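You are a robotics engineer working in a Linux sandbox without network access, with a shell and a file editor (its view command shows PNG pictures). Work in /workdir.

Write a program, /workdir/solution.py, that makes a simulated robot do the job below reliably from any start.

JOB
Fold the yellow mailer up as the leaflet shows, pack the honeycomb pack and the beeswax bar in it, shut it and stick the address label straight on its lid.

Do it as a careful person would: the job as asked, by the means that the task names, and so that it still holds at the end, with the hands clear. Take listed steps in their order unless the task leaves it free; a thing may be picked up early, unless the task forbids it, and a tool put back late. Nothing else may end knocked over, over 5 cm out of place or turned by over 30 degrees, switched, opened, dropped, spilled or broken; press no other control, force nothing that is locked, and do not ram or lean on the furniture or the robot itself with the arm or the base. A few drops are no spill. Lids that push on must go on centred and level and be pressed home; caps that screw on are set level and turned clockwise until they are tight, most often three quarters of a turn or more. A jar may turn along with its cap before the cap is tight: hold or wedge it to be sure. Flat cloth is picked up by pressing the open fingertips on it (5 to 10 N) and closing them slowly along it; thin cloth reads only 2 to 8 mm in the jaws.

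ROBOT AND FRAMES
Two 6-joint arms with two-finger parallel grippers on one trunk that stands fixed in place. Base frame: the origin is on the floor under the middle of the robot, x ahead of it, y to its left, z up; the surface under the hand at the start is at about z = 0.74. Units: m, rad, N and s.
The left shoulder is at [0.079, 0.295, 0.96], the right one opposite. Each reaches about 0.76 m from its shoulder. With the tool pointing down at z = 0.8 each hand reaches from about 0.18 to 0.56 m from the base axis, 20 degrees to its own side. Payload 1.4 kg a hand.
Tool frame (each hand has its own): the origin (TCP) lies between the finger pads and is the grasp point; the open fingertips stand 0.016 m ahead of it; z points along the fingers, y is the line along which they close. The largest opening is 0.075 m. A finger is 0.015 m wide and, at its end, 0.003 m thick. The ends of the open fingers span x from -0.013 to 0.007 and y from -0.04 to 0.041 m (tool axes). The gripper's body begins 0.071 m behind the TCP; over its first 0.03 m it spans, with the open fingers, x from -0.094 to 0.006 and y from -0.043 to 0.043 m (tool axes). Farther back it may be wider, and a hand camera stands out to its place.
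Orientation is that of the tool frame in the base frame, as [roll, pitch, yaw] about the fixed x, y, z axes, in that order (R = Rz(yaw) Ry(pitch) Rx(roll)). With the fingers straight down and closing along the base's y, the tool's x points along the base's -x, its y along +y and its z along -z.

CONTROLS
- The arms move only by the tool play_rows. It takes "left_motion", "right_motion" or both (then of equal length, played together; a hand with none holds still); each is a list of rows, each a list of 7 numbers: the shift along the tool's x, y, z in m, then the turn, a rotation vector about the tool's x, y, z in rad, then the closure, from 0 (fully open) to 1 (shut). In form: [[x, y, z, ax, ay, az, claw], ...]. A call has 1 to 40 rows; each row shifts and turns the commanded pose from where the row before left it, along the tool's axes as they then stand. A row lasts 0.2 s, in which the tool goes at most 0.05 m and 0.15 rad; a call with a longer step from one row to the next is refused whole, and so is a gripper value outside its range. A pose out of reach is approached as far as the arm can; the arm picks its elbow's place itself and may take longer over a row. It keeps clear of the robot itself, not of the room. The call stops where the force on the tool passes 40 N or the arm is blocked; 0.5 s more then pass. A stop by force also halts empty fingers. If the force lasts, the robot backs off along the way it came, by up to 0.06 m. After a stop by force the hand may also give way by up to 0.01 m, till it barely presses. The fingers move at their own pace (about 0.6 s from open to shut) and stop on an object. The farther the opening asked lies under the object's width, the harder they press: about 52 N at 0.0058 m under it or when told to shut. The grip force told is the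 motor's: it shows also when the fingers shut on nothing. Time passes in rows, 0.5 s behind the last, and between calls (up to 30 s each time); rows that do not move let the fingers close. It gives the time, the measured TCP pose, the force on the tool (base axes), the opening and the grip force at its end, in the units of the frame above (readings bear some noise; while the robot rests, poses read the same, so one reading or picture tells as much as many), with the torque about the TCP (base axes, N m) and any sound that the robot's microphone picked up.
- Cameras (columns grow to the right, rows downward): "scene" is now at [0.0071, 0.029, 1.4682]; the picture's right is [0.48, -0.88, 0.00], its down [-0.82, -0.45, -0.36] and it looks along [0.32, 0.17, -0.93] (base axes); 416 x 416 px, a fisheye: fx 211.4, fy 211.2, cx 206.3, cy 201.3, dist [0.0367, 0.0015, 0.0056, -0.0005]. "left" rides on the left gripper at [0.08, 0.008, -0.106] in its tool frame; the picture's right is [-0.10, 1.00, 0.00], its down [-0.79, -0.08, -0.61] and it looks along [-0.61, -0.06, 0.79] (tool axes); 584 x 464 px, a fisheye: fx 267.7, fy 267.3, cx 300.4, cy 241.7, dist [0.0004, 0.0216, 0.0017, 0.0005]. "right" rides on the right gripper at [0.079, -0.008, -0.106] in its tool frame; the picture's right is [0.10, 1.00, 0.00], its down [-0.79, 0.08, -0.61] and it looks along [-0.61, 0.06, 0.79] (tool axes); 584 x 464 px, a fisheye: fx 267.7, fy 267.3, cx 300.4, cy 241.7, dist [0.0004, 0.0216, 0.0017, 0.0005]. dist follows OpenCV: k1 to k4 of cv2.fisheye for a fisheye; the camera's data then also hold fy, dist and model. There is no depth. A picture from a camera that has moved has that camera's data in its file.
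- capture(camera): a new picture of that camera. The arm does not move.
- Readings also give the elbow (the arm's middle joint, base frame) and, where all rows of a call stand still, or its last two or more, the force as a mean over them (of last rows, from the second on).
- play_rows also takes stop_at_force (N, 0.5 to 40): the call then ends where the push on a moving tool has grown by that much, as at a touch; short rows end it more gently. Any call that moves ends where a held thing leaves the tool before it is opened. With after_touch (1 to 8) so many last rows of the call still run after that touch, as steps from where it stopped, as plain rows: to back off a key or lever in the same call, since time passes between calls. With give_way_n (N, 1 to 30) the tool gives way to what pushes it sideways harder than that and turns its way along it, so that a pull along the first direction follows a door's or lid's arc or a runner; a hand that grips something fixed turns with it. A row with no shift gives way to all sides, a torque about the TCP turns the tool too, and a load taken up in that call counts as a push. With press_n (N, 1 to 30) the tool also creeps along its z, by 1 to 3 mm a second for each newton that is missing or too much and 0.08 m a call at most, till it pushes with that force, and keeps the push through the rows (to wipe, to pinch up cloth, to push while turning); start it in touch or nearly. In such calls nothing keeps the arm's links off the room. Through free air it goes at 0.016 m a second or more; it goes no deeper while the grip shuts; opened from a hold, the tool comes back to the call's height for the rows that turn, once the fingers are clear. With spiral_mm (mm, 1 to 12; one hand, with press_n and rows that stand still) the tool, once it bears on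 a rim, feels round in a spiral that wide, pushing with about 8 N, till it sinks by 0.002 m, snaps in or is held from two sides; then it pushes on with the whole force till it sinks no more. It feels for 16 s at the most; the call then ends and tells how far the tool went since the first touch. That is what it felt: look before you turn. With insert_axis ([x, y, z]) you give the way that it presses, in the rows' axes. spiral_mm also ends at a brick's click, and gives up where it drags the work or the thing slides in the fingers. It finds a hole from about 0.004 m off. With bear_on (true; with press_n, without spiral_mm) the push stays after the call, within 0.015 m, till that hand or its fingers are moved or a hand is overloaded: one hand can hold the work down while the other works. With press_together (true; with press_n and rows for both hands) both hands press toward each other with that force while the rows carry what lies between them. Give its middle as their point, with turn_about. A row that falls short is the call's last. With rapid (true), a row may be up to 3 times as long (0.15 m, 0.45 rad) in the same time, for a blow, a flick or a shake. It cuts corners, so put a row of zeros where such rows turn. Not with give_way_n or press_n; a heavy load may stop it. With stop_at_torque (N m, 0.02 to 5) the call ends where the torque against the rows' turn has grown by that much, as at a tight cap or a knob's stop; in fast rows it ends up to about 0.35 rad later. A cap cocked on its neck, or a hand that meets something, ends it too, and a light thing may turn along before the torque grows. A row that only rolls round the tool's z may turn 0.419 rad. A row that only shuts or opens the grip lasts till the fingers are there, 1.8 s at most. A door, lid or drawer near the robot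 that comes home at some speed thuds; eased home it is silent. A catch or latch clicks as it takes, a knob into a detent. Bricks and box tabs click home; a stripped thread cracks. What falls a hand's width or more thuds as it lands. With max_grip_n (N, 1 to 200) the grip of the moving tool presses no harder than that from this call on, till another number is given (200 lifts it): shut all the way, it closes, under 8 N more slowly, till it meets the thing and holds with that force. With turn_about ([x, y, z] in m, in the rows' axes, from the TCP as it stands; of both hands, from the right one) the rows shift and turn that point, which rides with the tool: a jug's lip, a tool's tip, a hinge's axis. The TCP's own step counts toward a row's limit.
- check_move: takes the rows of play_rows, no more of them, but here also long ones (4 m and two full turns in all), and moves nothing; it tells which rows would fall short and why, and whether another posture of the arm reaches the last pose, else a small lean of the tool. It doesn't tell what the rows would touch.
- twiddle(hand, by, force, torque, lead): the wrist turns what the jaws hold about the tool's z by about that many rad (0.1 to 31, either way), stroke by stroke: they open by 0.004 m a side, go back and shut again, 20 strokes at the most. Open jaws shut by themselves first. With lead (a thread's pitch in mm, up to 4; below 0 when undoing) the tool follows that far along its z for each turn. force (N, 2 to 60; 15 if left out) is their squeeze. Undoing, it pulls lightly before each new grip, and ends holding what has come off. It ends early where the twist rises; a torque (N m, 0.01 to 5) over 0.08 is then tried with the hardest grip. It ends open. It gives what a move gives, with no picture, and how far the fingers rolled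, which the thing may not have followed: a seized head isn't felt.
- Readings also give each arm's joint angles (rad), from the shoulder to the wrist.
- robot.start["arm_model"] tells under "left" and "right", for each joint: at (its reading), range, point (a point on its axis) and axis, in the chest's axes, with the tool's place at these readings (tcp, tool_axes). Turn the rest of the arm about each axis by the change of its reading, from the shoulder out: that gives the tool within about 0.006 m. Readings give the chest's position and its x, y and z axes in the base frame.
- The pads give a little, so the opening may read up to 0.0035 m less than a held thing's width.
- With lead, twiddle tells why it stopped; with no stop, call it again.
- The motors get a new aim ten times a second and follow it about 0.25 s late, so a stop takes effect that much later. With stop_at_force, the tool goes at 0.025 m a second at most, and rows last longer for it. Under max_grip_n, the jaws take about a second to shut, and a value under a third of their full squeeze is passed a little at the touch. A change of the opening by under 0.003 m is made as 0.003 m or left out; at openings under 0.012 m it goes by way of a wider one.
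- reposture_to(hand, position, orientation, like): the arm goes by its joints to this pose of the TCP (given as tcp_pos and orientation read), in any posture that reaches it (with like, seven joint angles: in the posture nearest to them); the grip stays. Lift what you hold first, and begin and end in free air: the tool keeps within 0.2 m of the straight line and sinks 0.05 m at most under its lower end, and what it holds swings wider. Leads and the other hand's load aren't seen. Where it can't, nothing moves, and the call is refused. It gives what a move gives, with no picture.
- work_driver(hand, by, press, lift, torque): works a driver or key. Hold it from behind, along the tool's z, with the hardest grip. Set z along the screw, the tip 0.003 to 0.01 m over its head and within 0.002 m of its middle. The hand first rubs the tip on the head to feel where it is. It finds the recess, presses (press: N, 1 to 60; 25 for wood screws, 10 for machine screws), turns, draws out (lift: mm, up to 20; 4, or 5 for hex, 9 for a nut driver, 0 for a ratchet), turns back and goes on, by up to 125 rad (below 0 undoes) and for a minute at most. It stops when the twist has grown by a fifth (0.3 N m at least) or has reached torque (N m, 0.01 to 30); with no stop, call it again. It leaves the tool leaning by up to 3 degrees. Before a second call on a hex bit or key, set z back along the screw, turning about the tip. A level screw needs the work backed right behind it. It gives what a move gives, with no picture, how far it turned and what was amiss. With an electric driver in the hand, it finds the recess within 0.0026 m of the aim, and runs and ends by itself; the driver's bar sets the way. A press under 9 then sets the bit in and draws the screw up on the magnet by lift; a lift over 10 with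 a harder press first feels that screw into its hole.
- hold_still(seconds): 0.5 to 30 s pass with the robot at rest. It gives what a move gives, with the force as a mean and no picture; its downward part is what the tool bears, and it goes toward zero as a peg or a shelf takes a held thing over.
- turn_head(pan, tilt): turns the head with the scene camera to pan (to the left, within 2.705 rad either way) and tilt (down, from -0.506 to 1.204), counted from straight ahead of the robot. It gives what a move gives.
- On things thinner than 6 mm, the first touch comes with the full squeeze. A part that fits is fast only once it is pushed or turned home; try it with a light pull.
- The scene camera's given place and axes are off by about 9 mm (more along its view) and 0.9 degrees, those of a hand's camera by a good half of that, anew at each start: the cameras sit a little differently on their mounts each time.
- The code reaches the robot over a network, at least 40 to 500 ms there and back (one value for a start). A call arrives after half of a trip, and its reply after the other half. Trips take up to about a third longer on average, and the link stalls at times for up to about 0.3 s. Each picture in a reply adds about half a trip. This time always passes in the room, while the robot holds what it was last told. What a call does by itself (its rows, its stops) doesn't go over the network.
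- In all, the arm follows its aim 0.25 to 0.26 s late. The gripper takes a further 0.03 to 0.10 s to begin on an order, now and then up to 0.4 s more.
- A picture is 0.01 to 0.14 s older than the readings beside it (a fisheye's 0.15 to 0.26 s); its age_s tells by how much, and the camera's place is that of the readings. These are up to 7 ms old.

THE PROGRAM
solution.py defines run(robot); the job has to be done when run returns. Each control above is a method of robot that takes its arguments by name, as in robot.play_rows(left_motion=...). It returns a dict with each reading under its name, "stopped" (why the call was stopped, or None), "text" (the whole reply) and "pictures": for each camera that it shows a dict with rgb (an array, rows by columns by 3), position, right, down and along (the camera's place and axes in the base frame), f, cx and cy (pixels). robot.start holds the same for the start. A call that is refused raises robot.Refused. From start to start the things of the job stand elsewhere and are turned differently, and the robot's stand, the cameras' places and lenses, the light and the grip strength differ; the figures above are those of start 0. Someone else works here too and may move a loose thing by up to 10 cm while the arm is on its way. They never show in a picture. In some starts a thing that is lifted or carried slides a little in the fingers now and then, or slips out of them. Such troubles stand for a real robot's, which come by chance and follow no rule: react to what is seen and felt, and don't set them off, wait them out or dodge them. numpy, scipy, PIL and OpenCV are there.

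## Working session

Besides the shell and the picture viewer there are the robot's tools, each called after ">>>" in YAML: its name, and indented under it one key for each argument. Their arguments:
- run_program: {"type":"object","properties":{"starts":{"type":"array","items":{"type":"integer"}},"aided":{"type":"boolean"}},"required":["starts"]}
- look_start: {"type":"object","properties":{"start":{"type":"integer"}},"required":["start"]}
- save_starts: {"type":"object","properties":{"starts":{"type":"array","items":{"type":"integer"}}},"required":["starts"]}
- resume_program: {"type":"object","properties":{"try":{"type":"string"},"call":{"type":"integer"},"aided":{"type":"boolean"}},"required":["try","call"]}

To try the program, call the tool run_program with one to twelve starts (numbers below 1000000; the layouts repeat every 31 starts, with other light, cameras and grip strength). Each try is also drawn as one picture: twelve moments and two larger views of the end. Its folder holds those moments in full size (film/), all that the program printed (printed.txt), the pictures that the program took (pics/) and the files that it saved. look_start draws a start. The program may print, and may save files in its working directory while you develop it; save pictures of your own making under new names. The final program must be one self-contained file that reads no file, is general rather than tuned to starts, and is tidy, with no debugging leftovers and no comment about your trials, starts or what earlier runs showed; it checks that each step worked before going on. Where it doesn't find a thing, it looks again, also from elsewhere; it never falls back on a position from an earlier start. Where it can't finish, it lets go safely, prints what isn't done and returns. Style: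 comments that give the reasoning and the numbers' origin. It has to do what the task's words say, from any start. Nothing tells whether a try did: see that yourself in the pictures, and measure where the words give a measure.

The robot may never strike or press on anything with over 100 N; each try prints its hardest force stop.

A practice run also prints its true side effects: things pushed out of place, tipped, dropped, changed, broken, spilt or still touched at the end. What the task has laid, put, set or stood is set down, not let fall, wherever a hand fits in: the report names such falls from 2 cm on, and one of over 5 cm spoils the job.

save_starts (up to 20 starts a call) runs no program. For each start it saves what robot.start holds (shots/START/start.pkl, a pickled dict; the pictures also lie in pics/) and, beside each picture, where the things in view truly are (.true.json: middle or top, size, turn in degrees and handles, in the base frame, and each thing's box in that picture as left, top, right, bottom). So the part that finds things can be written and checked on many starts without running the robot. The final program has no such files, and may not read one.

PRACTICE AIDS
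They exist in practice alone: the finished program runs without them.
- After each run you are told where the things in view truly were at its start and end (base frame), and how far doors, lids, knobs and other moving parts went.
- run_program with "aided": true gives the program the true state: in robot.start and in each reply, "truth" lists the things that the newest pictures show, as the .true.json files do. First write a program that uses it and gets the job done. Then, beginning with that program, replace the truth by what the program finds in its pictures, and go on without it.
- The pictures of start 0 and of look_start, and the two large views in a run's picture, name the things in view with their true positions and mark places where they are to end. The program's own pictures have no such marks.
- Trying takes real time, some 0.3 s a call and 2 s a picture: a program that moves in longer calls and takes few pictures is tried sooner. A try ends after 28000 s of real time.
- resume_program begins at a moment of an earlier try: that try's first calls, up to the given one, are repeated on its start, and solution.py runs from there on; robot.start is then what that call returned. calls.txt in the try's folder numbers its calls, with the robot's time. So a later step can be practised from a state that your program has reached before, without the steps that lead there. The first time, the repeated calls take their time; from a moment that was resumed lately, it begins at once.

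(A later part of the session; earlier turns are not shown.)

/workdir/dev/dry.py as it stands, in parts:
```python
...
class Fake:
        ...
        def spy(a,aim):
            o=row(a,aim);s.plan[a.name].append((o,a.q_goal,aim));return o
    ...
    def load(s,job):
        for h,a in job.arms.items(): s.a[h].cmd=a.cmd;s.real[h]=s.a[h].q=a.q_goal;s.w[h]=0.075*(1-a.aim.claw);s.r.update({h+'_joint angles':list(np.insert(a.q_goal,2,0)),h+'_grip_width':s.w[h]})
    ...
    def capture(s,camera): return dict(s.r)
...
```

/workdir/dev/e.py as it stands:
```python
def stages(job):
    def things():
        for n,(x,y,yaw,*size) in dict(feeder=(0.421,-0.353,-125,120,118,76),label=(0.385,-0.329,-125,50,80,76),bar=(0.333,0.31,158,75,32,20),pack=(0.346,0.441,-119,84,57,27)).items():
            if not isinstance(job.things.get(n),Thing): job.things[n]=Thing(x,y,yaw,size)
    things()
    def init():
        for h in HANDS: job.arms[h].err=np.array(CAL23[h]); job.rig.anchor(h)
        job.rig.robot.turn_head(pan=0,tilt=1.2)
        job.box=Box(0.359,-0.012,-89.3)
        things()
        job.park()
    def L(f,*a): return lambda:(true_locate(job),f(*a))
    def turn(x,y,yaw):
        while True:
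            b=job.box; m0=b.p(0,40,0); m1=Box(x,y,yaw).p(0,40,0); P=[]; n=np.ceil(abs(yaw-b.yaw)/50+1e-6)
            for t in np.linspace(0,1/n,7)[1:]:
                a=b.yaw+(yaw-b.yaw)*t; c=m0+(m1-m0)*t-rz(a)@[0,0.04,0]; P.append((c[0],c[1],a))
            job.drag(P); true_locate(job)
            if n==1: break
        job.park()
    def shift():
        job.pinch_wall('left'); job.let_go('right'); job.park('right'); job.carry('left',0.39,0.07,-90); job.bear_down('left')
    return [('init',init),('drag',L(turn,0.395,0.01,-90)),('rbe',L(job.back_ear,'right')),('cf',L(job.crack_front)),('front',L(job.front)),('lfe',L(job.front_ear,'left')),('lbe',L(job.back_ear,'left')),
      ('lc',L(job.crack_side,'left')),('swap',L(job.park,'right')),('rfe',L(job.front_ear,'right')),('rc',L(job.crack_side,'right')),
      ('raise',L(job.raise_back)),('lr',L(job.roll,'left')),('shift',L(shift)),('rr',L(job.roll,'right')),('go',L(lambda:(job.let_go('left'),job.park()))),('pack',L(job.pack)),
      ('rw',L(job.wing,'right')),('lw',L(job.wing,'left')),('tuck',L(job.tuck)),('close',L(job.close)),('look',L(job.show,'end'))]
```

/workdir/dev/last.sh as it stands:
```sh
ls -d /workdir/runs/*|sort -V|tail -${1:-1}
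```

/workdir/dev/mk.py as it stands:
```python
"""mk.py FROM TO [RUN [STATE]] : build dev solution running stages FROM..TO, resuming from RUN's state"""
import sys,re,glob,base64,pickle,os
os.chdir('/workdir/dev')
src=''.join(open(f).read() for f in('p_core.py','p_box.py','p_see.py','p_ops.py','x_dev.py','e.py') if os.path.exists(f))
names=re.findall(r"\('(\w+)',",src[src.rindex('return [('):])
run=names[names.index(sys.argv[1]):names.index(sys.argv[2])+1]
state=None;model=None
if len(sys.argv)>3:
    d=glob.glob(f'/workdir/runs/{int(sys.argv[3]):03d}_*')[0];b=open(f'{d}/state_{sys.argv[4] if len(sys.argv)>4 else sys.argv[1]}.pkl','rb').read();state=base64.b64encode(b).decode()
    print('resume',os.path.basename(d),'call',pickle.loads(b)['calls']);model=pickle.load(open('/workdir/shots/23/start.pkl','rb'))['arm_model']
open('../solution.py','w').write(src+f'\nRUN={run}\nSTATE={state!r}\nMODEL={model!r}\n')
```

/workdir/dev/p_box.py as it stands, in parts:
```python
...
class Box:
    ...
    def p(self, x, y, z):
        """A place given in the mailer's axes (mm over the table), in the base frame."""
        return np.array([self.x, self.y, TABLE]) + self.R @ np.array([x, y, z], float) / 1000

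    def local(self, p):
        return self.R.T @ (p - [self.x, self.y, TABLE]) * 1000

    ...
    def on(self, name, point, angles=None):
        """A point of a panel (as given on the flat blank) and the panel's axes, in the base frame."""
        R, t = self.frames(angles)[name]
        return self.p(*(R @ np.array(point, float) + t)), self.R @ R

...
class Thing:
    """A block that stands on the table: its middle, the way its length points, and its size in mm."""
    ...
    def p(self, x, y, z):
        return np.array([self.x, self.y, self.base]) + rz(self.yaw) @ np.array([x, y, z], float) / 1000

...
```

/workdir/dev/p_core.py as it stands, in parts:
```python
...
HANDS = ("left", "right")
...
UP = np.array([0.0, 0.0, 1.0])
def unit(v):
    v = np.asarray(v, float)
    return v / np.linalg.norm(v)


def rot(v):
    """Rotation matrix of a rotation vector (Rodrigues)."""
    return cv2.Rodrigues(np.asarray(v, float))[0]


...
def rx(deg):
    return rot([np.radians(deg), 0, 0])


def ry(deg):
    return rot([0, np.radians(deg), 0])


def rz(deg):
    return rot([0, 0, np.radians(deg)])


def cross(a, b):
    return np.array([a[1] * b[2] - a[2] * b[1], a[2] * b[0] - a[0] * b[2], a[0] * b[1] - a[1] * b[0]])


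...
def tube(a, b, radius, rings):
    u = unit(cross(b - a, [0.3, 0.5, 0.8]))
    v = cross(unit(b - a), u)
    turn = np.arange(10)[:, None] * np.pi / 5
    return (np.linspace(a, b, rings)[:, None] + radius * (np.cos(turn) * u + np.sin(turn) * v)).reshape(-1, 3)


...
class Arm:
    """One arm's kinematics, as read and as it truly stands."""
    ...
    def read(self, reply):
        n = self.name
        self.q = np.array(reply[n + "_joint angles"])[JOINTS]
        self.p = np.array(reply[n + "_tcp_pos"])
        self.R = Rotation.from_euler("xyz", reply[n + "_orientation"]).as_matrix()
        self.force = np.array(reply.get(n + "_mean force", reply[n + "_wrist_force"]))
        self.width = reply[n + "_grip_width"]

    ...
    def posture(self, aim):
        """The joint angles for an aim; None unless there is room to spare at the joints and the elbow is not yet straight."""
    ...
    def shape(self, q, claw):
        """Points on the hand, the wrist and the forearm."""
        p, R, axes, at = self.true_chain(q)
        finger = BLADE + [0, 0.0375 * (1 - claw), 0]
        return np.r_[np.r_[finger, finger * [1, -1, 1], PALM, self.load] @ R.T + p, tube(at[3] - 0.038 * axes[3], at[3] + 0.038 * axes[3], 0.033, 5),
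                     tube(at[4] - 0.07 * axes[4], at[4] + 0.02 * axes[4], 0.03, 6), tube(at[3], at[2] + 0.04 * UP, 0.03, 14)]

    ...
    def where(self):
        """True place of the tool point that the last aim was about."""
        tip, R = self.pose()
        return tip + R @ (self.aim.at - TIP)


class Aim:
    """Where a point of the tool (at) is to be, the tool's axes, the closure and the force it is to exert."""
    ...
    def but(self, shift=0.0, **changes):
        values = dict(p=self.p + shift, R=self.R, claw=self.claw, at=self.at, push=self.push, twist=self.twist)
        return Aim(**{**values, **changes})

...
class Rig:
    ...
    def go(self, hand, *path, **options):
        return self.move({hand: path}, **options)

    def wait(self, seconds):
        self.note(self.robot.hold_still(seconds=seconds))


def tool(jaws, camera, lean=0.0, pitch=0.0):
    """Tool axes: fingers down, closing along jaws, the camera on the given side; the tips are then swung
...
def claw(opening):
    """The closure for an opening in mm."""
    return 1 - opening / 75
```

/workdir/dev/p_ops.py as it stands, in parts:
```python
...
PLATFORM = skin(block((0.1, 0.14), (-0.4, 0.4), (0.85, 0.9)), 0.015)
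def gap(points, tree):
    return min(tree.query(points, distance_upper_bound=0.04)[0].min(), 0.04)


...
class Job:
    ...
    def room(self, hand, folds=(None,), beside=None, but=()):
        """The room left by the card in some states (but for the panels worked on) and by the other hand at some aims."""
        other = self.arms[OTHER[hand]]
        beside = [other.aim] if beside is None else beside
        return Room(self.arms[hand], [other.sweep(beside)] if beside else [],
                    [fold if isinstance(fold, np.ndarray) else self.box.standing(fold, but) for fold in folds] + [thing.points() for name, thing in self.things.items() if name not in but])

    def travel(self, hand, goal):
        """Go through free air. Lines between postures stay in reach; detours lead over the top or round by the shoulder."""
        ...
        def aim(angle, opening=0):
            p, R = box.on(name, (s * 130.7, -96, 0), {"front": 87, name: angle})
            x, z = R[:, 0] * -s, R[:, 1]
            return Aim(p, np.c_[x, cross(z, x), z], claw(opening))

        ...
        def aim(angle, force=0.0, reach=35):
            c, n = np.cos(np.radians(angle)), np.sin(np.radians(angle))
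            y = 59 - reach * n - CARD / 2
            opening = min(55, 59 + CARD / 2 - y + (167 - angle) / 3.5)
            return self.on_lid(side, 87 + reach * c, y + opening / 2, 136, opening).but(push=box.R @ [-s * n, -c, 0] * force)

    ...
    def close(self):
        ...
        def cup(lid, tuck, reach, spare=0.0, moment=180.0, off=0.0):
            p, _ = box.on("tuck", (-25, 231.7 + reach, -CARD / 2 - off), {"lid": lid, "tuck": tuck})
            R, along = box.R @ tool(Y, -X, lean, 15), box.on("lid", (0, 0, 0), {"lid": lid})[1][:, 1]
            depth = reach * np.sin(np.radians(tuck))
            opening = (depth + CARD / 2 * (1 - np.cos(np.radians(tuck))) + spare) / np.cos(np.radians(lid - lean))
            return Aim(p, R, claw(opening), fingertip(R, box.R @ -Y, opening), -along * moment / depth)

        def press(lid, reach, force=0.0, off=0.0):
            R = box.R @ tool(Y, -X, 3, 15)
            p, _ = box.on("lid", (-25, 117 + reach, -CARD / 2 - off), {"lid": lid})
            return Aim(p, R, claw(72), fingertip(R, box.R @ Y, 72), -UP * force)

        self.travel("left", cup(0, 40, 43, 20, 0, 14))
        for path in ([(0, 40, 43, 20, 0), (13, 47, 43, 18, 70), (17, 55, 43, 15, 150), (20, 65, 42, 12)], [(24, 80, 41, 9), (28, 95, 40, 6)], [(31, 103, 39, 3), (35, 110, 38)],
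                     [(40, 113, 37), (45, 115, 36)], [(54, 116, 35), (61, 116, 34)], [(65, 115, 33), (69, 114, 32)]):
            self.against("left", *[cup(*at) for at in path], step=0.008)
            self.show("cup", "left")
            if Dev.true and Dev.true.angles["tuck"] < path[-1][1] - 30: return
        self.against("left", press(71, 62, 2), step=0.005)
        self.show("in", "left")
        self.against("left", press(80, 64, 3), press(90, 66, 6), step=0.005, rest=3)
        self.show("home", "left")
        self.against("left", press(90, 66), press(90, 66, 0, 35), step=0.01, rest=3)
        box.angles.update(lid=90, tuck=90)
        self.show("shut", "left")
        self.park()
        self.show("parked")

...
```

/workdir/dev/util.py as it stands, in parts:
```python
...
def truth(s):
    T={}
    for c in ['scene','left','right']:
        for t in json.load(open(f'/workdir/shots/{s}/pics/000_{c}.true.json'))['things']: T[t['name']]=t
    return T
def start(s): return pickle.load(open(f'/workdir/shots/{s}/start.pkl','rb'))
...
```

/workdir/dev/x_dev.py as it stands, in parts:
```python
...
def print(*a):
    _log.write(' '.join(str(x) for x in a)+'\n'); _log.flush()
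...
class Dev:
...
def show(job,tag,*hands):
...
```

```bash
cd /workdir/dev; cat $(./last.sh)/log.txt
```

```text
== close 500.2 226 0
-1 located
1 cup l:[-26.  -13.3 173.1] lag[-1.   7.5  0.6] F[1.  3.2 4.2] lid=15 tuck=72
2 cup l:[-26.3 -21.3 143.6] lag[-1.3  6.8  3.1] F[-1.1 -0.9  5.7] lid=22 tuck=102
3 cup l:[-25.4 -17.1 126.5] lag[-0.4 11.7  3. ] F[-2.7 -2.8  2.7] tuck=123
4 cup l:[-23.5 -12.8 113.7] lag[ 1.5 22.1  6.1] F[-0.6  1.2  3.2] w40.7 g2 tuck=133
5 cup l:[-19.7  -8.1  92.7] lag[ 5.3 35.7 11. ] F[1.8 2.  4.1] w49.7 g4 lid=18 tuck=105
6 cup l:[-18.8  -9.3  80.7] lag[ 6.2 37.9 11.6] F[-1.6 -2.2  4.3] tuck=85
7 in l:[-18.9  31.6  94. ] lag[ 6.1 30.2 12.9] F[-1.4  2.1  5.1] w72.6 g4 lid=28 tuck=70
8 home l:[-20.3  29.8  81. ] lag[ 4.7 36.4 19.9] F[-1.9  0.4 22.9] w73.3 g6 lid=30 tuck=78
9 shut l:[-31.3   7.1  98.7] lag[-6.3 13.5  2.6] F[-1.2  2.9 -2.4] w72.4 g2 M(-7,-31,16) lid=18 tuck=68
  >> stopped in row 3 (left hand): the held thing left the tool; the commanded pose is now the measured one
stopped: stopped in row 3 (left hand): the held thing left the tool; the commanded pose is now the measured one []
13 parked M(-7,-32,16) lid=13
== look 528.7 241 33
13 located M(-7,-32,16)
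13 end
```

```bash
cd /workdir/dev; python3 - <<'E'
s=open('p_ops.py').read()
s=s.replace('''-along * moment / depth)''','''(box.R @ Y * max(lid - 30, 0) / 50 - UP) * moment / 40)''')
s=s.replace('''            R, along = box.R @ tool(Y, -X, lean, 15), box.on("lid", (0, 0, 0), {"lid": lid})[1][:, 1]
''','''            R = box.R @ tool(Y, -X, lean, 15)
''')
a=s.index('''        for path in ([(0, 40, 43, 20, 0)''');b=s.index('''        box.angles.update(lid=90, tuck=90)''')
s=s[:a]+'''        bias = np.zeros(3)

        def steer(*path):
            nonlocal bias
            self.rig.go("left", *[aim.but(bias) for aim in path], step=0.008)
            self.show(f"cup {bias * 1000 @ box.R} {box.local(path[-1].p)}", "left")
            bias = np.clip(bias + 0.8 * (path[-1].p - self.arms["left"].where()), -0.025, 0.025) * [1, 1, 0]

        for path in ([(0, 40, 43, 20, 0), (13, 47, 43, 18, 70), (17, 55, 43, 15, 150)], [(20, 65, 42, 12), (24, 80, 41, 9)], [(28, 95, 40, 6)], [(31, 103, 39, 3)], [(35, 110, 38)],
                     [(40, 113, 37)], [(46, 115, 36)], [(53, 116, 35)], [(59, 116, 34)], [(64, 115, 33)], [(69, 114, 32)]):
            steer(*[cup(*at) for at in path])
            if Dev.true and Dev.true.angles["tuck"] < path[-1][1] - 30: return
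        bias *= 0.5
        steer(press(71, 62, 2))
        steer(press(80, 64, 3))
        self.rig.go("left", press(90, 66, 6), step=0.005, rest=3)
        self.show("home", "left")
        self.rig.go("left", press(90, 66), press(90, 66, 0, 35), step=0.01, rest=3)
'''+s[b:]
open('p_ops.py','w').write(s)
E
python3 mk.py close look 41; python3 dry.py 23
```

```text
resume 041_start23 call 226
close : r.right front ear 7@0, r.right outer 3@0, r.right top 0@0, r.right inner 2@0, l.tuck 0@6, r.lid 4@32, r.right wing 5@32
time 33 calls 19
```

>>> resume_program:
  try: "041_start23"
  call: 226
  aided: true

```text
start 23: the program ran to its end; ended at 537 s after 22 calls; force stops 0; side effects: hp mailer flap is still touched; picture: runs/044_start23/film.png
truly, at the start (base frame, m): yellow mailer middle [0.359, -0.012, 0.741], turned -89.0 degrees; honeycomb pack middle [0.346, 0.441, 0.753], turned -119.0 degrees; yellow mailer inside top [0.363, -0.011, 0.743], turned -89.0 degrees; beeswax bar middle [0.333, 0.31, 0.75], turned 158.0 degrees; address label middle [0.385, -0.329, 0.815], turned -125.0 degrees; yellow mailer right outer wall middle [0.36, -0.139, 0.741], turned to -0.0 degrees (shut 90.0, open 0.0); yellow mailer right front ear middle [0.274, -0.133, 0.741], turned to -0.0 degrees (shut 90.0, open 0.0); yellow mailer right wall top middle [0.361, -0.171, 0.741], turned to 0.0 degrees (shut 90.0, open 0.0); yellow mailer front wall middle [0.271, -0.012, 0.741], turned to 0.0 degrees (shut 90.0, open 0.0); yellow mailer right inner wall middle [0.361, -0.203, 0.741], turned to 0.0 degrees (shut 90.0, open 0.0); yellow mailer right back ear middle [0.447, -0.132, 0.741], turned to 0.0 degrees (shut 90.0, open 0.0); yellow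 mailer back wall middle [0.447, -0.011, 0.741], turned to -0.0 degrees (shut 90.0, open 0.0); yellow mailer left inner wall middle [0.357, 0.18, 0.741], turned to 0.0 degrees (shut 90.0, open 0.0); yellow mailer left front ear middle [0.271, 0.109, 0.741], turned to -0.0 degrees (shut 90.0, open 0.0); yellow mailer left outer wall middle [0.358, 0.116, 0.741], turned to -0.0 degrees (shut 90.0, open 0.0); yellow mailer right lid wing middle [0.536, -0.118, 0.741], turned to 0.0 degrees (shut 90.0, open 0.0)
truly, at the end (base frame, m): yellow mailer middle [0.41, 0.254, 0.741], turned -49.0 degrees; honeycomb pack middle [0.392, 0.278, 0.756], turned -138.0 degrees; yellow mailer inside top [0.413, 0.257, 0.743], turned -49.0 degrees; beeswax bar middle [0.437, 0.213, 0.753], turned -141.0 degrees; address label middle [0.385, -0.329, 0.815], turned -125.0 degrees; yellow mailer left lid wing middle [0.371, 0.334, 0.85], turned to 93.4 degrees (shut 90.0, open 0.0); yellow mailer tuck flap middle [0.412, 0.255, 0.91], turned to 72.8 degrees (shut 90.0, open 0.0); yellow mailer left wall top middle [0.348, 0.326, 0.8], turned to 86.7 degrees (shut 90.0, open 0.0); yellow mailer lid middle [0.443, 0.283, 0.855], turned to 17.6 degrees (shut 90.0, open 0.0); yellow mailer left inner wall middle [0.35, 0.323, 0.771], turned to 92.6 degrees (shut 90.0, open 0.0); yellow mailer left outer wall middle [0.345, 0.328, 0.771], turned to 89.5 degrees (shut 90.0, open 0.0); label feeder middle [0.421, -0.353, 0.777], turned -125.0 degrees; yellow mailer front wall middle [0.366, 0.215, 0.77], turned to 89.6 degrees (shut 90.0, open 0.0); yellow mailer back wall middle [0.455, 0.293, 0.771], turned to 89.0 degrees (shut 90.0, open 0.0); yellow mailer right lid wing middle [0.484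, 0.205, 0.85], turned to 92.9 degrees (shut 90.0, open 0.0); yellow mailer right wall top middle [0.473, 0.183, 0.8], turned to 90.1 degrees (shut 90.0, open 0.0)
truly, parts that move: yellow mailer right outer wall turns from 90 (shut) to 0 (open) degrees: -0 at the start, -0 to 90.4 on the way, 89.5 at the end; yellow mailer right front ear turns from 90 (shut) to 0 (open) degrees: -0 at the start, -0 to 90 on the way, 89.5 at the end; yellow mailer right wall top turns from 90 (shut) to 0 (open) degrees: 0 at the start, 0 to 90.2 on the way, 90.1 at the end; yellow mailer front wall turns from 90 (shut) to 0 (open) degrees: 0 at the start, 0 to 89.6 on the way, 89.6 at the end; yellow mailer right inner wall turns from 90 (shut) to 0 (open) degrees: 0 at the start, 0 to 89.2 on the way, 89.1 at the end; yellow mailer right back ear turns from 90 (shut) to 0 (open) degrees: 0 at the start, 0 to 0 on the way, 0 at the end; yellow mailer back wall turns from 90 (shut) to 0 (open) degrees: -0 at the start, -0 to 91.3 on the way, 89 at the end; yellow mailer left inner wall turns from 90 (shut) to 0 (open) degrees: 0 at the start, 0 to 92.6 on the way, 92.6 at the end
```

```bash
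cd /workdir/dev; cat $(./last.sh)/log.txt | sed -E 's/ +/ /g'
```

```text
== close 500.2 226 0
-1 located
1 cup [0. 0. 0.] [-25. -13.8 184. ] l:[-25.4 -10.8 183.1] lag[-0.4 2.9 -0.9] F[1.7 4.1 3.1] lid=14 tuck=59
2 cup [ 0.3 -2.4 0. ] [-25. -26.7 156. ] l:[-26.2 -32.9 155.5] lag[-1.5 -3.9 -0.5] F[1.3 1.3 4.5] lid=25 tuck=75
3 cup [1.3 2.6 0. ] [-25. -28.1 140.5] l:[-26.4 -33.3 140.5] lag[-2.7 -7.8 -0. ] F[ 0.3 -0.4 5.2] lid=28 tuck=91
4 cup [2.4 6.8 0. ] [-25. -28.1 132.1] l:[-27. -31.6 132. ] lag[ -4.4 -10.2 -0.1] F[-0.1 -1.9 5.9] lid=30 tuck=102
5 cup [4. 9.5 0. ] [-25. -28.8 123.5] l:[-26.6 -29.1 123.3] lag[-5.6 -9.8 -0.2] F[-1. -2.2 6.2] lid=33 tuck=113
6 cup [5.2 9.8 0. ] [-25. -31.9 115.4] l:[-25.1 -27.8 115.9] lag[-5.4 -5.7 0.5] F[-2.2 -1.3 6.1] w40.5 g2 tuck=121
7 cup [5.4 6.5 0. ] [-25. -35.7 106. ] l:[-24.3 -28.9 106.7] lag[-4.7 0.3 0.7] F[-0.7 -0. 5.1] lid=38 tuck=127
8 cup [4.8 1.1 0. ] [-25. -39.9 94.9] l:[-23.6 -30.3 96.4] lag[-3.4 8.6 1.5] F[-1.9 -0.4 3.3] w42.5 g2 lid=42 tuck=131
9 cup [ 3.7 -6.6 0. ] [-25. -43. 85.3] l:[-23.4 -34.2 89.2] lag[-2.1 15.4 3.8] F[-1.2 -0.5 3.6] w48.0 g2 lid=44 tuck=128
10 cup [ 2.4 -13.7 0. ] [-25. -45.4 77.3] l:[-23.3 -36.4 83.4] lag[-0.7 22.7 6. ] F[-1.9 1.6 7. ] w50.2 g3 lid=46
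11 cup [ 1.1 -20.9 0. ] [-25. -47.2 69.1] l:[-22.9 -39.6 76.2] lag[ 1. 28.6 7.1] F[0.1 1.8 5.9] w55.2 g4 lid=48 tuck=124
12 cup [ -0.3 -12.5 0. ] [-25. 1.4 81.1] l:[-23.3 19.5 96. ] lag[ 2. 30.6 14.9] F[-3. -0.6 11.8] w71.5 g7 lid=39 tuck=101
13 cup [ -1.8 -25.1 0. ] [-25. -3.3 72.1] l:[-23. 15.6 92.5] lag[ 3.7 44. 20.4] F[-4. 2.5 10.8] w72.2 g10 lid=43
14 home l:[-21.5 27.5 76.1] lag[ 3.5 34.1 15.1] F[-1. 0.9 11.9] w72.6 g5 lid=49 tuck=120
 >> stopped in row 7 (left hand): the held thing left the tool; the commanded pose is now the measured one
stopped: stopped in row 7 (left hand): the held thing left the tool; the commanded pose is now the measured one []
16 shut l:[-20.3 -26. 97.3] lag[0. 0. 0.] F[ 1. -0.6 0.7] M(-4,-19,10) lid=31 tuck=107
19 parked M(-186,10,43) lid=18 tuck=73
== look 536.8 247 41
19 located M(-186,10,43)
19 end
```

```bash
cd /workdir/dev; python3 - <<'E'
s=open('p_ops.py').read()
s=s.replace('''(box.R @ Y * max(lid - 30, 0) / 50 - UP) * moment / 40)''','''-UP * moment / 40)''')
a=s.index('''        for path in ([(0, 40, 43, 20, 0)''');b=s.index('''            steer(*[cup(*at) for at in path])''')
s=s[:a]+'''        for path in ([(0, 40, 43, 20, 0), (13, 47, 43, 18, 70), (17, 55, 43, 15, 150)], [(20, 65, 42, 12), (24, 80, 41, 9)], [(28, 92, 40, 5)], [(32, 100, 39, 0)], [(37, 105, 38, -2)],
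                     [(43, 108, 37, -3)], [(49, 110, 36, -3)], [(55, 111, 35, -3)], [(60, 112, 34, -3)], [(65, 112, 33, -3)], [(70, 112, 32, -3)]):
'''+s[b:]
s=s.replace('''            bias = np.clip(bias + 0.8 * (path[-1].p - self.arms["left"].where()), -0.025, 0.025) * [1, 1, 0]''','''            bias = np.clip(bias + 0.7 * (path[-1].p - self.arms["left"].where()), -0.025, 0.025) * [1, 1, 0] * (Dev.calls > Dev.first + 5)''')
open('p_ops.py','w').write(s)
E
python3 mk.py close look 41; python3 dry.py 23
```

```text
resume 041_start23 call 226
close : r.right front ear 7@0, r.right outer 3@0, r.right top 0@0, r.right inner 2@0, l.tuck 0@6, r.lid 4@32, r.right wing 5@32
time 33 calls 19
```

>>> resume_program:
  try: "041_start23"
  call: 226
  aided: true

```text
start 23: the program ran to its end; ended at 534 s after 21 calls; force stops 0; side effects: none; picture: runs/045_start23/film.png
truly, at the start (base frame, m): yellow mailer middle [0.359, -0.012, 0.741], turned -89.0 degrees; honeycomb pack middle [0.346, 0.441, 0.753], turned -119.0 degrees; yellow mailer inside top [0.363, -0.011, 0.743], turned -89.0 degrees; beeswax bar middle [0.333, 0.31, 0.75], turned 158.0 degrees; address label middle [0.385, -0.329, 0.815], turned -125.0 degrees; yellow mailer right outer wall middle [0.36, -0.139, 0.741], turned to -0.0 degrees (shut 90.0, open 0.0); yellow mailer right front ear middle [0.274, -0.133, 0.741], turned to -0.0 degrees (shut 90.0, open 0.0); yellow mailer right wall top middle [0.361, -0.171, 0.741], turned to 0.0 degrees (shut 90.0, open 0.0); yellow mailer front wall middle [0.271, -0.012, 0.741], turned to 0.0 degrees (shut 90.0, open 0.0); yellow mailer right inner wall middle [0.361, -0.203, 0.741], turned to 0.0 degrees (shut 90.0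, open 0.0); yellow mailer right back ear middle [0.447, -0.132, 0.741], turned to 0.0 degrees (shut 90.0, open 0.0); yellow mailer back wall middle [0.447, -0.011, 0.741], turned to -0.0 degrees (shut 90.0, open 0.0); yellow mailer left inner wall middle [0.357, 0.18, 0.741], turned to 0.0 degrees (shut 90.0, open 0.0); yellow mailer left front ear middle [0.271, 0.109, 0.741], turned to -0.0 degrees (shut 90.0, open 0.0); yellow mailer left outer wall middle [0.358, 0.116, 0.741], turned to -0.0 degrees (shut 90.0, open 0.0); yellow mailer right lid wing middle [0.536, -0.118, 0.741], turned to 0.0 degrees (shut 90.0, open 0.0)
truly, at the end (base frame, m): yellow mailer middle [0.397, 0.068, 0.741], turned -93.0 degrees; honeycomb pack middle [0.401, 0.1, 0.756], turned 177.0 degrees; yellow mailer inside top [0.401, 0.068, 0.743], turned -93.0 degrees; beeswax bar middle [0.397, 0.028, 0.753], turned 177.0 degrees; address label middle [0.385, -0.329, 0.815], turned -125.0 degrees; label feeder middle [0.421, -0.353, 0.777], turned -125.0 degrees; yellow mailer left wall top middle [0.402, 0.163, 0.8], turned to 86.4 degrees (shut 90.0, open 0.0); yellow mailer left outer wall middle [0.403, 0.167, 0.771], turned to 89.5 degrees (shut 90.0, open 0.0); yellow mailer left lid wing middle [0.401, 0.154, 0.779], turned to 93.8 degrees (shut 90.0, open 0.0); yellow mailer left inner wall middle [0.402, 0.16, 0.771], turned to 92.8 degrees (shut 90.0, open 0.0); yellow mailer lid middle [0.398, 0.068, 0.8], turned to 87.8 degrees (shut 90.0, open 0.0); yellow mailer tuck flap middle [0.341, 0.071, 0.776], turned to 91.7 degrees (shut 90.0, open 0.0); yellow mailer front wall middle [0.338, 0.072, 0.77], turned to 89.2 degrees (shut 90.0, open 0.0); yellow mailer back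 wall middle [0.456, 0.065, 0.771], turned to 91.2 degrees (shut 90.0, open 0.0); yellow mailer right wall top middle [0.392, -0.027, 0.8], turned to 90.1 degrees (shut 90.0, open 0.0); yellow mailer right outer wall middle [0.392, -0.03, 0.771], turned to 89.5 degrees (shut 90.0, open 0.0)
truly, parts that move: yellow mailer right outer wall turns from 90 (shut) to 0 (open) degrees: -0 at the start, -0 to 90.4 on the way, 89.5 at the end; yellow mailer right front ear turns from 90 (shut) to 0 (open) degrees: -0 at the start, -0 to 90 on the way, 89.5 at the end; yellow mailer right wall top turns from 90 (shut) to 0 (open) degrees: 0 at the start, 0 to 90.1 on the way, 90.1 at the end; yellow mailer front wall turns from 90 (shut) to 0 (open) degrees: 0 at the start, 0 to 89.5 on the way, 89.2 at the end; yellow mailer right inner wall turns from 90 (shut) to 0 (open) degrees: 0 at the start, 0 to 89.2 on the way, 89.2 at the end; yellow mailer right back ear turns from 90 (shut) to 0 (open) degrees: 0 at the start, 0 to 0 on the way, 0 at the end; yellow mailer back wall turns from 90 (shut) to 0 (open) degrees: -0 at the start, -0 to 91.3 on the way, 91.2 at the end; yellow mailer left inner wall turns from 90 (shut) to 0 (open) degrees: 0 at the start, 0 to 92.8 on the way, 92.8 at the end
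```

```bash
cd /workdir/dev; cat $(./last.sh)/log.txt | sed -E 's/ +/ /g'
```

```text
== close 500.2 226 0
-1 located
1 cup [0. 0. 0.] [-25. -13.8 184. ] l:[-25.7 -12. 183. ] lag[-0.7 1.8 -1.1] F[1.1 4.3 3.1] lid=15 tuck=58
2 cup [0. 0. 0.] [-25. -26.7 156. ] l:[-26.6 -30.8 155.5] lag[-1.6 -4.1 -0.5] F[2.2 2.8 4.3] lid=24 tuck=78
3 cup [0. 0. 0.] [-25. -29.2 142.3] l:[-27.3 -35.8 142.2] lag[-2.3 -6.7 -0.1] F[0.8 0.1 4.9] lid=29 tuck=86
4 cup [0. 0. 0.] [-25. -30.7 132.1] l:[-28.1 -39.1 131.7] lag[-3.1 -8.4 -0.4] F[1.7 1.8 6.2] w42.7 g2 lid=33 tuck=93
5 cup [2.2 5.8 0. ] [-25. -33.6 122.4] l:[-27.8 -39.8 122.5] lag[ -5. -12.1 0.1] F[-0.8 -3. 6.8] w40.0 g2 lid=39 tuck=98
6 cup [ 4.2 10.2 0. ] [-25. -37.5 112.1] l:[-27.6 -41.4 110.5] lag[ -6.7 -14.1 -1.7] F[-0.6 -2.2 4.8] lid=46 tuck=105
7 cup [ 6. 12.9 0. ] [-25. -41. 102.1] l:[-26.4 -42.4 100.8] lag[ -7.4 -14.3 -1.3] F[-1.2 -2.7 7.7] w41.1 g3 lid=50 tuck=113
8 cup [ 7. 13.9 0. ] [-25. -44.1 92.2] l:[-26.3 -44. 91.9] lag[ -8.2 -13.8 -0.2] F[-1.1 -2.6 7.8] w41.4 g3 lid=56 tuck=118
9 cup [ 7.8 13.8 0. ] [-25. -45.8 83.9] l:[-26.5 -47.8 82.6] lag[ -9.4 -15.9 -1.3] F[-1.3 -4.2 7.8] w45.8 g3 lid=64 tuck=112
10 cup [ 8.9 15.3 0. ] [-25. -47.5 75.6] l:[-26.6 -51.1 73.8] lag[-10.5 -18.9 -1.9] F[-1.7 -4.7 7.3] w49.5 g3 lid=72 tuck=106
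11 cup [10. 17.8 0. ] [-25. -48.5 67.3] l:[-25.9 -51.2 64.5] lag[-10.9 -20.4 -2.7] F[-2.8 -7.7 4.9] w53.9 g3 M(1,4,-1) lid=80 tuck=97
12 cup [5.3 9.8 0. ] [-25. 1.4 81.1] l:[-21.2 9.9 80.4] lag[-1.5 -1.2 -0.7] F[-2.1 -2.8 0.8] M(1,4,-1)
13 cup [2.7 3.8 0. ] [-25. -3.3 72.1] l:[-24.8 -0.4 70.7] lag[-2.5 -0.9 -1.5] F[1.7 3.4 1.6] M(1,4,-1)
14 home l:[-25. -4. 60.7] lag[ 0. 2.6 -0.4] F[-0.2 3.5 3.6] w72.2 g2 M(1,3,-1) lid=88 tuck=92
15 shut l:[-26.3 -4.7 95.4] lag[-1.3 1.6 -0.7] F[ 0.2 0.6 -1.8] M(1,3,-1)
18 parked M(1,3,-1)
== look 534.1 246 37
18 located M(1,3,-1)
18 end
```

```bash
cd /workdir/dev; cat util.py
cat > /tmp/t2.py <<'E'
import pickle,numpy as np,sys
sys.path.insert(0,'/workdir/dev');import util
for s in range(31):
    T=util.truth(s); T=T if isinstance(T,dict) else {t['name']:t for t in T}
    print(s,*[f"{n[-6:]}:{np.round(T[n]['centre'][:2],3)},{T[n].get('yaw')}" if n in T else n[-6:]+':-' for n in('address label','label feeder','yellow mailer')])
print(T['address label'])
E
python3 /tmp/t2.py
```

```text
import json,pickle,numpy as np,cv2
from PIL import Image
def load(path):
    j=json.load(open(path.replace('.png','.json')))
    p={k:(np.array(v) if isinstance(v,list) else v) for k,v in j.items()}
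    p['rgb']=np.array(Image.open(path).convert('RGB'))
    return p
def project(p,P):
    P=np.asarray(P,float)
    d=P-p['position']
    x=d@p['right'];y=d@p['down'];z=d@p['along']
    r=np.hypot(x,y);th=np.arctan2(r,z);k=p['dist'];t2=th*th
    td=th*(1+t2*(k[0]+t2*(k[1]+t2*(k[2]+t2*k[3]))))
    s=td/np.maximum(r,1e-9)
    return np.stack([p['cx']+p['f']*x*s,p['cy']+p['fy']*y*s],-1)
def ray(p,uv):
    uv=np.asarray(uv,float)
    x=(uv[...,0]-p['cx'])/p['f'];y=(uv[...,1]-p['cy'])/p['fy']
    td=np.hypot(x,y);th=td.copy();k=p['dist']
    for _ in range(10):
        t2=th*th
        th=td/(1+t2*(k[0]+t2*(k[1]+t2*(k[2]+t2*k[3]))))
    s=np.sin(th)/np.maximum(td,1e-9)
    return (x*s)[...,None]*p['right']+(y*s)[...,None]*p['down']+np.cos(th)[...,None]*p['along']
def hit(p,uv,z):
    r=ray(p,uv);t=(z-p['position'][2])/r[...,2]
    return p['position']+r*t[...,None]
def rect(p,o,ex,ey,w,h,res):
    u,v=np.meshgrid((np.arange(w)-w/2)*res,(np.arange(h)-h/2)*res)
    P=np.array(o)+u[...,None]*np.array(ex)+v[...,None]*np.array(ey)
    m=project(p,P).astype(np.float32)
    return cv2.remap(p['rgb'],m[...,0],m[...,1],cv2.INTER_CUBIC)
def truth(s):
    T={}
    for c in ['scene','left','right']:
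        for t in json.load(open(f'/workdir/shots/{s}/pics/000_{c}.true.json'))['things']: T[t['name']]=t
    return T
def start(s): return pickle.load(open(f'/workdir/shots/{s}/start.pkl','rb'))
def sheet(ims,cols,path,scale=1):
    ims=[np.array(Image.open(m).convert('RGB')) if isinstance(m,str) else m for m in ims]
    if scale!=1: ims=[cv2.resize(m,None,fx=scale,fy=scale,interpolation=cv2.INTER_AREA if scale<1 else cv2.INTER_CUBIC) for m in ims]
    h=max(m.shape[0] for m in ims);w=max(m.shape[1] for m in ims)
    W=np.zeros((h*((len(ims)+cols-1)//cols),w*cols,3),np.uint8)
    for i,m in enumerate(ims): W[i//cols*h:i//cols*h+m.shape[0],i%cols*w:i%cols*w+m.shape[1]]=m
    Image.fromarray(W).save(path)
0  label:[ 0.436 -0.332],-115.0 feeder:- mailer:[0.403 0.11 ],177.0
1  label:[ 0.377 -0.308],-109.0 feeder:[ 0.418 -0.322],-109.0 mailer:[ 0.43  -0.004],-122.0
2  label:[ 0.629 -0.254],-87.0 feeder:- mailer:[0.474 0.051],158.0
3  label:[ 0.438 -0.233],-81.0 feeder:[ 0.48  -0.226],-81.0 mailer:[0.495 0.037],-47.0
4  label:[ 0.427 -0.411],-71.0 feeder:- mailer:[ 0.395 -0.03 ],-84.0
5  label:[ 0.432 -0.396],-102.0 feeder:- mailer:[0.462 0.065],159.0
6  label:[ 0.408 -0.382],-119.0 feeder:- mailer:[0.455 0.   ],50.0
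7  label:[ 0.345 -0.26 ],-75.0 feeder:[ 0.386 -0.249],-75.0 mailer:[0.447 0.04 ],-18.0
8  label:[ 0.326 -0.194],-73.0 feeder:[ 0.367 -0.182],-73.0 mailer:[0.393 0.112],117.0
9  label:[ 0.46  -0.429],-55.0 feeder:- mailer:[ 0.401 -0.023],-131.0
10  label:[ 0.386 -0.244],-74.0 feeder:[ 0.427 -0.233],-74.0 mailer:[0.377 0.179],-81.0
11  label:[ 0.473 -0.472],-70.0 feeder:[ 0.513 -0.457],-70.0 mailer:[ 0.444 -0.156],-121.0
12  label:[ 0.348 -0.255],-64.0 feeder:- mailer:[0.355 0.136],-58.0
13  label:[ 0.419 -0.298],-80.0 feeder:- mailer:[0.365 0.019],-85.0
14  label:[ 0.581 -0.204],-89.0 feeder:- mailer:[0.536 0.094],147.0
15  label:[ 0.343 -0.415],-104.0 feeder:- mailer:[0.45  0.047],-153.0
16  label:[ 0.539 -0.226],-103.0 feeder:- mailer:[0.417 0.108],-92.0
17  label:[ 0.496 -0.329],-62.0 feeder:- mailer:[ 0.388 -0.061],-41.0
18  label:[ 0.368 -0.269],-56.0 feeder:- mailer:[0.406 0.16 ],176.0
19  label:[ 0.382 -0.352],-81.0 feeder:- mailer:[ 0.447 -0.003],-122.0
20  label:[ 0.471 -0.224],-101.0 feeder:- mailer:[0.507 0.085],99.0
21  label:[ 0.519 -0.328],-96.0 feeder:- mailer:[ 0.435 -0.075],-101.0
22  label:[ 0.337 -0.225],-120.0 feeder:- mailer:[0.352 0.092],-83.0
23  label:[ 0.385 -0.329],-125.0 feeder:- mailer:[ 0.359 -0.012],-89.0
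24  label:[ 0.518 -0.302],-61.0 feeder:- mailer:[0.442 0.078],-147.0
25  label:[ 0.482 -0.247],-115.0 feeder:- mailer:[0.448 0.128],95.0
26  label:[ 0.316 -0.281],-102.0 feeder:[ 0.358 -0.29 ],-102.0 mailer:[0.36  0.024],-74.0
27  label:[ 0.313 -0.221],-92.0 feeder:- mailer:[0.382 0.02 ],35.0
28  label:[ 0.511 -0.285],-106.0 feeder:- mailer:[0.356 0.121],-151.0
29  label:[ 0.535 -0.334],-63.0 feeder:- mailer:[ 0.415 -0.013],-30.0
30  label:[ 0.464 -0.398],-104.0 feeder:- mailer:[ 0.51  -0.099],74.0
{'name': 'address label', 'centre': [0.464, -0.398, 0.815], 'size': [0.05, 0.08, 0.0], 'yaw': -104.0, 'tilt': 0, 'foot_top_z': [0.815, 0.816], 'box': [141, 212, 176, 268]}
```

```bash
cd /workdir/dev; cat > /tmp/t3.py <<'E'
import pickle,numpy as np,sys
sys.path.insert(0,'/workdir/dev');import util
G={};exec(''.join(open('/workdir/dev/'+f).read() for f in('p_core.py','p_box.py','p_ops.py')),G);globals().update(G)
s=pickle.load(open('/workdir/shots/23/start.pkl','rb'));A={h:Arm(h,s) for h in HANDS}
BODY=cKDTree(np.r_[PLATFORM,tube(np.array([0.06,0.3,0.9]),np.array([0.06,0.3,1.0]),0.06,6),tube(np.array([0.06,-0.3,0.9]),np.array([0.06,-0.3,1.0]),0.06,6)])
def grip(L,tilt,psi,cam):
    n=rx(-tilt)@UP   # label normal, near end bent up
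    f=rx(-tilt)@Y; z=f*np.cos(np.radians(psi))+X*np.sin(np.radians(psi)); y=n*cam; R=np.c_[cross(y,z),y,z]
    return Aim(L.p(0,-26,2),rz(L.yaw)@R,claw(20))
for k in range(31):
    t=util.truth(k)['address label'];L=Thing(*t['centre'][:2],t['yaw'],(50,80,1),0.815)
    o=[]
    for h in HANDS:
        for psi in(-60,-30,0,30,60):
            best='--'
            for tilt in range(0,91,10):
                ok=False
                for cam in(1,-1):
                    a=grip(L,tilt,psi,cam);q=A[h].posture(a)
                    if q is not None:
                        P=A[h].shape(q,a.claw)
                        if gap(P,BODY)>0.03 and P[:,2].min()>0.755: ok=True
                if ok: best=f'{tilt:2d}';break
            o.append(best)
        o.append('|')
    print(f'{k:2d}',np.round(t['centre'][:2],2),t['yaw'],*o)
E
python3 /tmp/t3.py
```

```text
 0 [ 0.44 -0.33] -115.0 -- --  0  0  0 | 20 40 20 10 -- |
 1 [ 0.38 -0.31] -109.0 -- -- --  0  0 | 20 50 40 10 80 |
 2 [ 0.63 -0.25] -87.0 -- -- -- -- -- |  0 10 10  0  0 |
 3 [ 0.44 -0.23] -81.0 -- -- --  0  0 | 20 20 30 30 20 |
 4 [ 0.43 -0.41] -71.0 -- -- -- -- -- | -- 20 10 40 50 |
 5 [ 0.43 -0.4 ] -102.0 -- -- -- -- -- | 20 20 30 20 20 |
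 6 [ 0.41 -0.38] -119.0 -- -- 10  0  0 | 20 40 30 10 -- |
 7 [ 0.34 -0.26] -75.0 -- -- -- -- 60 | 80 40 50 60 80 |
 8 [ 0.33 -0.19] -73.0 -- -- -- 60 70 | 30 50 60 60 80 |
 9 [ 0.46 -0.43] -55.0 -- -- -- -- -- | -- -- 10 20 50 |
10 [ 0.39 -0.24] -74.0 -- -- -- 40  0 | 80 20 40 40 20 |
11 [ 0.47 -0.47] -70.0 -- -- -- -- -- | -- 20 10 20 40 |
12 [ 0.35 -0.26] -64.0 -- -- -- -- 60 | 80 30 50 60 80 |
13 [ 0.42 -0.3 ] -80.0 -- -- -- 10  0 | 80 10 30 40 10 |
14 [ 0.58 -0.2 ] -89.0 -- --  0  0  0 |  0 10 20 10 -- |
15 [ 0.34 -0.42] -104.0 -- -- -- -- 30 | 80 40 50 40 20 |
16 [ 0.54 -0.23] -103.0 -- --  0  0  0 | 10 20 20 10 -- |
17 [ 0.5  -0.33] -62.0 -- -- -- -- -- | -- 10 10 30 30 |
18 [ 0.37 -0.27] -56.0 -- -- -- -- 60 | -- 20 30 60 60 |
19 [ 0.38 -0.35] -81.0 -- -- -- --  0 | -- 10 40 40 20 |
20 [ 0.47 -0.22] -101.0 -- --  0  0  0 | 20 30 20 10 -- |
21 [ 0.52 -0.33] -96.0 -- -- -- 10 10 | 10 20 20 10 20 |
22 [ 0.34 -0.22] -120.0 -- -- 50 40  0 | 90 60 50 40 -- |
23 [ 0.38 -0.33] -125.0 -- -- 20  0  0 | 60 50 30 20 -- |
24 [ 0.52 -0.3 ] -61.0 -- -- -- --  0 | -- 10 10 30 30 |
25 [ 0.48 -0.25] -115.0 --  0  0  0  0 | 30 30 10 10 -- |
26 [ 0.32 -0.28] -102.0 -- -- -- 60 50 | 80 60 60 50 80 |
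27 [ 0.31 -0.22] -92.0 -- -- -- 60 60 | 80 60 60 50 80 |
28 [ 0.51 -0.28] -106.0 -- --  0  0  0 | 20 30 20 10 -- |
29 [ 0.54 -0.33] -63.0 -- -- -- -- -- | -- 10 10 20 20 |
30 [ 0.46 -0.4 ] -104.0 -- -- -- -- -- | 20 20 30 20 20 |
```

```bash
cd /workdir/dev; python3 - <<'E'
s=open('e.py').read()
s=s.replace("    return [('init'","""    def spy(target,d=(0.3,-0.9,-0.3),dist=0.1):
        z=unit(d);x=unit(UP-z*z[2]);job.travel('left',Aim(target-z*dist-x*0.03,np.c_[x,cross(z,x),z],0))
    def pic(tag):
        r=job.rig.robot.capture(camera='left');job.show(tag,'right')
        t=[t for t in r.get('truth',[]) if t['name']=='address label']
        if t: print('   label',t[0]['centre'],t[0]['yaw'],t[0]['tilt'],t[0]['foot_top_z'],t[0]['size'])
    def label():
        L=Thing(0.385,-0.329,-125,(50,80,1),0.815);g=job.rig
        def grip(y,z,tilt,opening):
            R=rz(L.yaw)@tool(Y,-X,90-tilt,0); return Aim(L.p(0,y,z),R,claw(opening))
        spy(L.p(0,-25,0))
        a=grip(-22,2,45,36)
        job.travel('right',a.but(-a.R[:,2]*0.04));pic('before')
        g.go('right',a,step=0.012,rest=1);pic('at')
        g.go('right',a.but(claw=claw(16)),rest=1);pic('half')
        g.go('right',a.but(claw=1),rest=1);pic('shut')
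        for y,z in((-25,10),(-30,25),(-35,50),(-35,90)):
            g.go('right',grip(y,z,45,0),step=0.006,rest=1);pic(f'lift{z}')
        g.wait(2);pic('hang')
    return [('init'""").replace("('look',L(job.show,'end'))]","('look',L(job.show,'end')),('label',label)]")
open('e.py','w').write(s)
E
python3 mk.py label label 45 end; python3 dry.py 23
```

```text
resume 045_start23 call 247
out of reach left [ 332. -216.  817.] 0.2147 [ 55.9  63.4 113.6 -68.9  76.2 117.4]
out of reach right [ 344. -300.  845.] 0.0471 [ 13.6 -21.1 167.2  -0.4 121.6 117.4]
out of reach right [ 367. -316.  817.] 0.0407 [  6.8  -3.7 167.6 -21.3 117.8 117.4]
out of reach right [ 367. -316.  817.] 0.0241 [  6.8  -3.7 167.6 -21.3 117.8 117.4]
out of reach right [ 367. -316.  817.] 0.0241 [  6.8  -3.7 167.6 -21.3 117.8 117.4]
out of reach right [ 365. -315.  825.] 0.0261 [  7.4  -7.7 167.2 -16.7 118.1 117.4]
out of reach right [ 360. -312.  840.] 0.0297 [  8.5 -14.5 166.1  -8.2 118.8 117.4]
out of reach right [ 356. -309.  865.] 0.0334 [  9.6 -23.2 163.    4.1 119.4 117.4]
out of reach right [ 356. -309.  905.] 0.0333 [  9.4 -30.8 156.   18.5 119.3 117.4]
label : l.back 0@2, l.lid 0@3, l.left back ear 0@2, l.left wing 3@2, l.left outer 0@2, l.left top 0@2, l.left inner 0@2, l.right back ear 0@5, l.right inner 0@5, l.table -45@8, l.right front ear 0@5, l.right wing 0@5, l.right outer 0@5, l.right top 0@5, l.front 0@6, l.tuck 0@6
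time 24 calls 9
```

```bash
cd /workdir/dev; python3 - <<'E'
s=open('e.py').read()
a=s.index("    def spy(");b=s.index("    def pic(")
s=s[:a]+"""    def spy(target,beside,dist=0.09):
        C=[]
        for down in(20,30,40,50):
            for az in(-110,-100,-90,-80,-70,-60):
                for roll in(60,-60,90,-90,110,-110):
                    z=rz(az)@ry(down)@X;x=rot(z*np.radians(roll))@unit(-UP+z*z[2]);C.append(Aim(target-z*dist-x*0.035,np.c_[x,cross(z,x),z],0))
        job.travel('left',job.room('left',beside=beside).best(C,lambda a:[a]))
"""+s[b:]
s=s.replace("""        def grip(y,z,tilt,opening):
            R=rz(L.yaw)@tool(Y,-X,90-tilt,0); return Aim(L.p(0,y,z),R,claw(opening))
        spy(L.p(0,-25,0))
""","""        def grip(y,z,tilt,opening,cam=None):
            R=rz(L.yaw)@tool(Y,(cam or way)*X,90-tilt,0); return Aim(L.p(0,y,z),R,claw(opening))
        way=job.room('right',but=['label','feeder']).best((1,-1),lambda c:[grip(-22,2,45,36,c)])
        spy(L.p(0,-15,15),[grip(-22,2,45,36),grip(-35,90,45,0)],0.1)
""")
open('e.py','w').write(s)
E
python3 mk.py label label 45 end; python3 dry.py 23; cat /tmp/dry/log.txt | head; python3 view.py /tmp/dry "((20,30),)" -1 -8
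```

```text
resume 045_start23 call 247
label : hh 14@16
time 21 calls 9
== label 0.0 247 0
tight left label 0.64
```

>>> resume_program:
  try: "045_start23"
  call: 247
  aided: true

```text
start 23: the program ran to its end; ended at 562 s after 20 calls; force stops 1, the hardest at 40 N; side effects: hp label is still touched; picture: runs/046_start23/film.png
truly, at the start (base frame, m): yellow mailer middle [0.359, -0.012, 0.741], turned -89.0 degrees; honeycomb pack middle [0.346, 0.441, 0.753], turned -119.0 degrees; yellow mailer inside top [0.363, -0.011, 0.743], turned -89.0 degrees; beeswax bar middle [0.333, 0.31, 0.75], turned 158.0 degrees; address label middle [0.385, -0.329, 0.815], turned -125.0 degrees; yellow mailer right outer wall middle [0.36, -0.139, 0.741], turned to -0.0 degrees (shut 90.0, open 0.0); yellow mailer right front ear middle [0.274, -0.133, 0.741], turned to -0.0 degrees (shut 90.0, open 0.0); yellow mailer right wall top middle [0.361, -0.171, 0.741], turned to 0.0 degrees (shut 90.0, open 0.0); yellow mailer front wall middle [0.271, -0.012, 0.741], turned to 0.0 degrees (shut 90.0, open 0.0); yellow mailer right inner wall middle [0.361, -0.203, 0.741], turned to 0.0 degrees (shut 90.0, open 0.0); yellow mailer right back ear middle [0.447, -0.132, 0.741], turned to 0.0 degrees (shut 90.0, open 0.0); yellow mailer back wall middle [0.447, -0.011, 0.741], turned to -0.0 degrees (shut 90.0, open 0.0); yellow mailer left inner wall middle [0.357, 0.18, 0.741], turned to 0.0 degrees (shut 90.0, open 0.0); yellow mailer left front ear middle [0.271, 0.109, 0.741], turned to -0.0 degrees (shut 90.0, open 0.0); yellow mailer left outer wall middle [0.358, 0.116, 0.741], turned to -0.0 degrees (shut 90.0, open 0.0); yellow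 mailer right lid wing middle [0.536, -0.118, 0.741], turned to 0.0 degrees (shut 90.0, open 0.0)
truly, at the end (base frame, m): address label middle [0.37, -0.316, 0.883], turned -125.0 degrees; label feeder middle [0.421, -0.353, 0.777], turned -125.0 degrees; yellow mailer right wall top middle [0.392, -0.027, 0.8], turned to 90.1 degrees (shut 90.0, open 0.0); yellow mailer right outer wall middle [0.392, -0.03, 0.771], turned to 89.5 degrees (shut 90.0, open 0.0); yellow mailer right lid wing middle [0.391, -0.017, 0.779], turned to 92.9 degrees (shut 90.0, open 0.0); yellow mailer lid middle [0.398, 0.068, 0.8], turned to 87.8 degrees (shut 90.0, open 0.0); yellow mailer tuck flap middle [0.341, 0.071, 0.776], turned to 91.7 degrees (shut 90.0, open 0.0); yellow mailer front wall middle [0.338, 0.072, 0.77], turned to 89.2 degrees (shut 90.0, open 0.0); yellow mailer left wall top middle [0.402, 0.163, 0.8], turned to 86.4 degrees (shut 90.0, open 0.0); yellow mailer left inner wall middle [0.402, 0.16, 0.771], turned to 92.8 degrees (shut 90.0, open 0.0); yellow mailer left outer wall middle [0.403, 0.167, 0.771], turned to 89.5 degrees (shut 90.0, open 0.0); beeswax cake middle [0.79, -0.4, 0.756], turned -90.0 degrees
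truly, parts that move: yellow mailer right outer wall turns from 90 (shut) to 0 (open) degrees: -0 at the start, -0 to 90.4 on the way, 89.5 at the end; yellow mailer right front ear turns from 90 (shut) to 0 (open) degrees: -0 at the start, -0 to 90 on the way, 89.5 at the end; yellow mailer right wall top turns from 90 (shut) to 0 (open) degrees: 0 at the start, 0 to 90.1 on the way, 90.1 at the end; yellow mailer front wall turns from 90 (shut) to 0 (open) degrees: 0 at the start, 0 to 89.5 on the way, 89.2 at the end; yellow mailer right inner wall turns from 90 (shut) to 0 (open) degrees: 0 at the start, 0 to 89.2 on the way, 89.2 at the end; yellow mailer right back ear turns from 90 (shut) to 0 (open) degrees: 0 at the start, 0 to 0 on the way, 0 at the end; yellow mailer back wall turns from 90 (shut) to 0 (open) degrees: -0 at the start, -0 to 91.3 on the way, 91.2 at the end; yellow mailer left inner wall turns from 90 (shut) to 0 (open) degrees: 0 at the start, 0 to 92.8 on the way, 92.8 at the end
```

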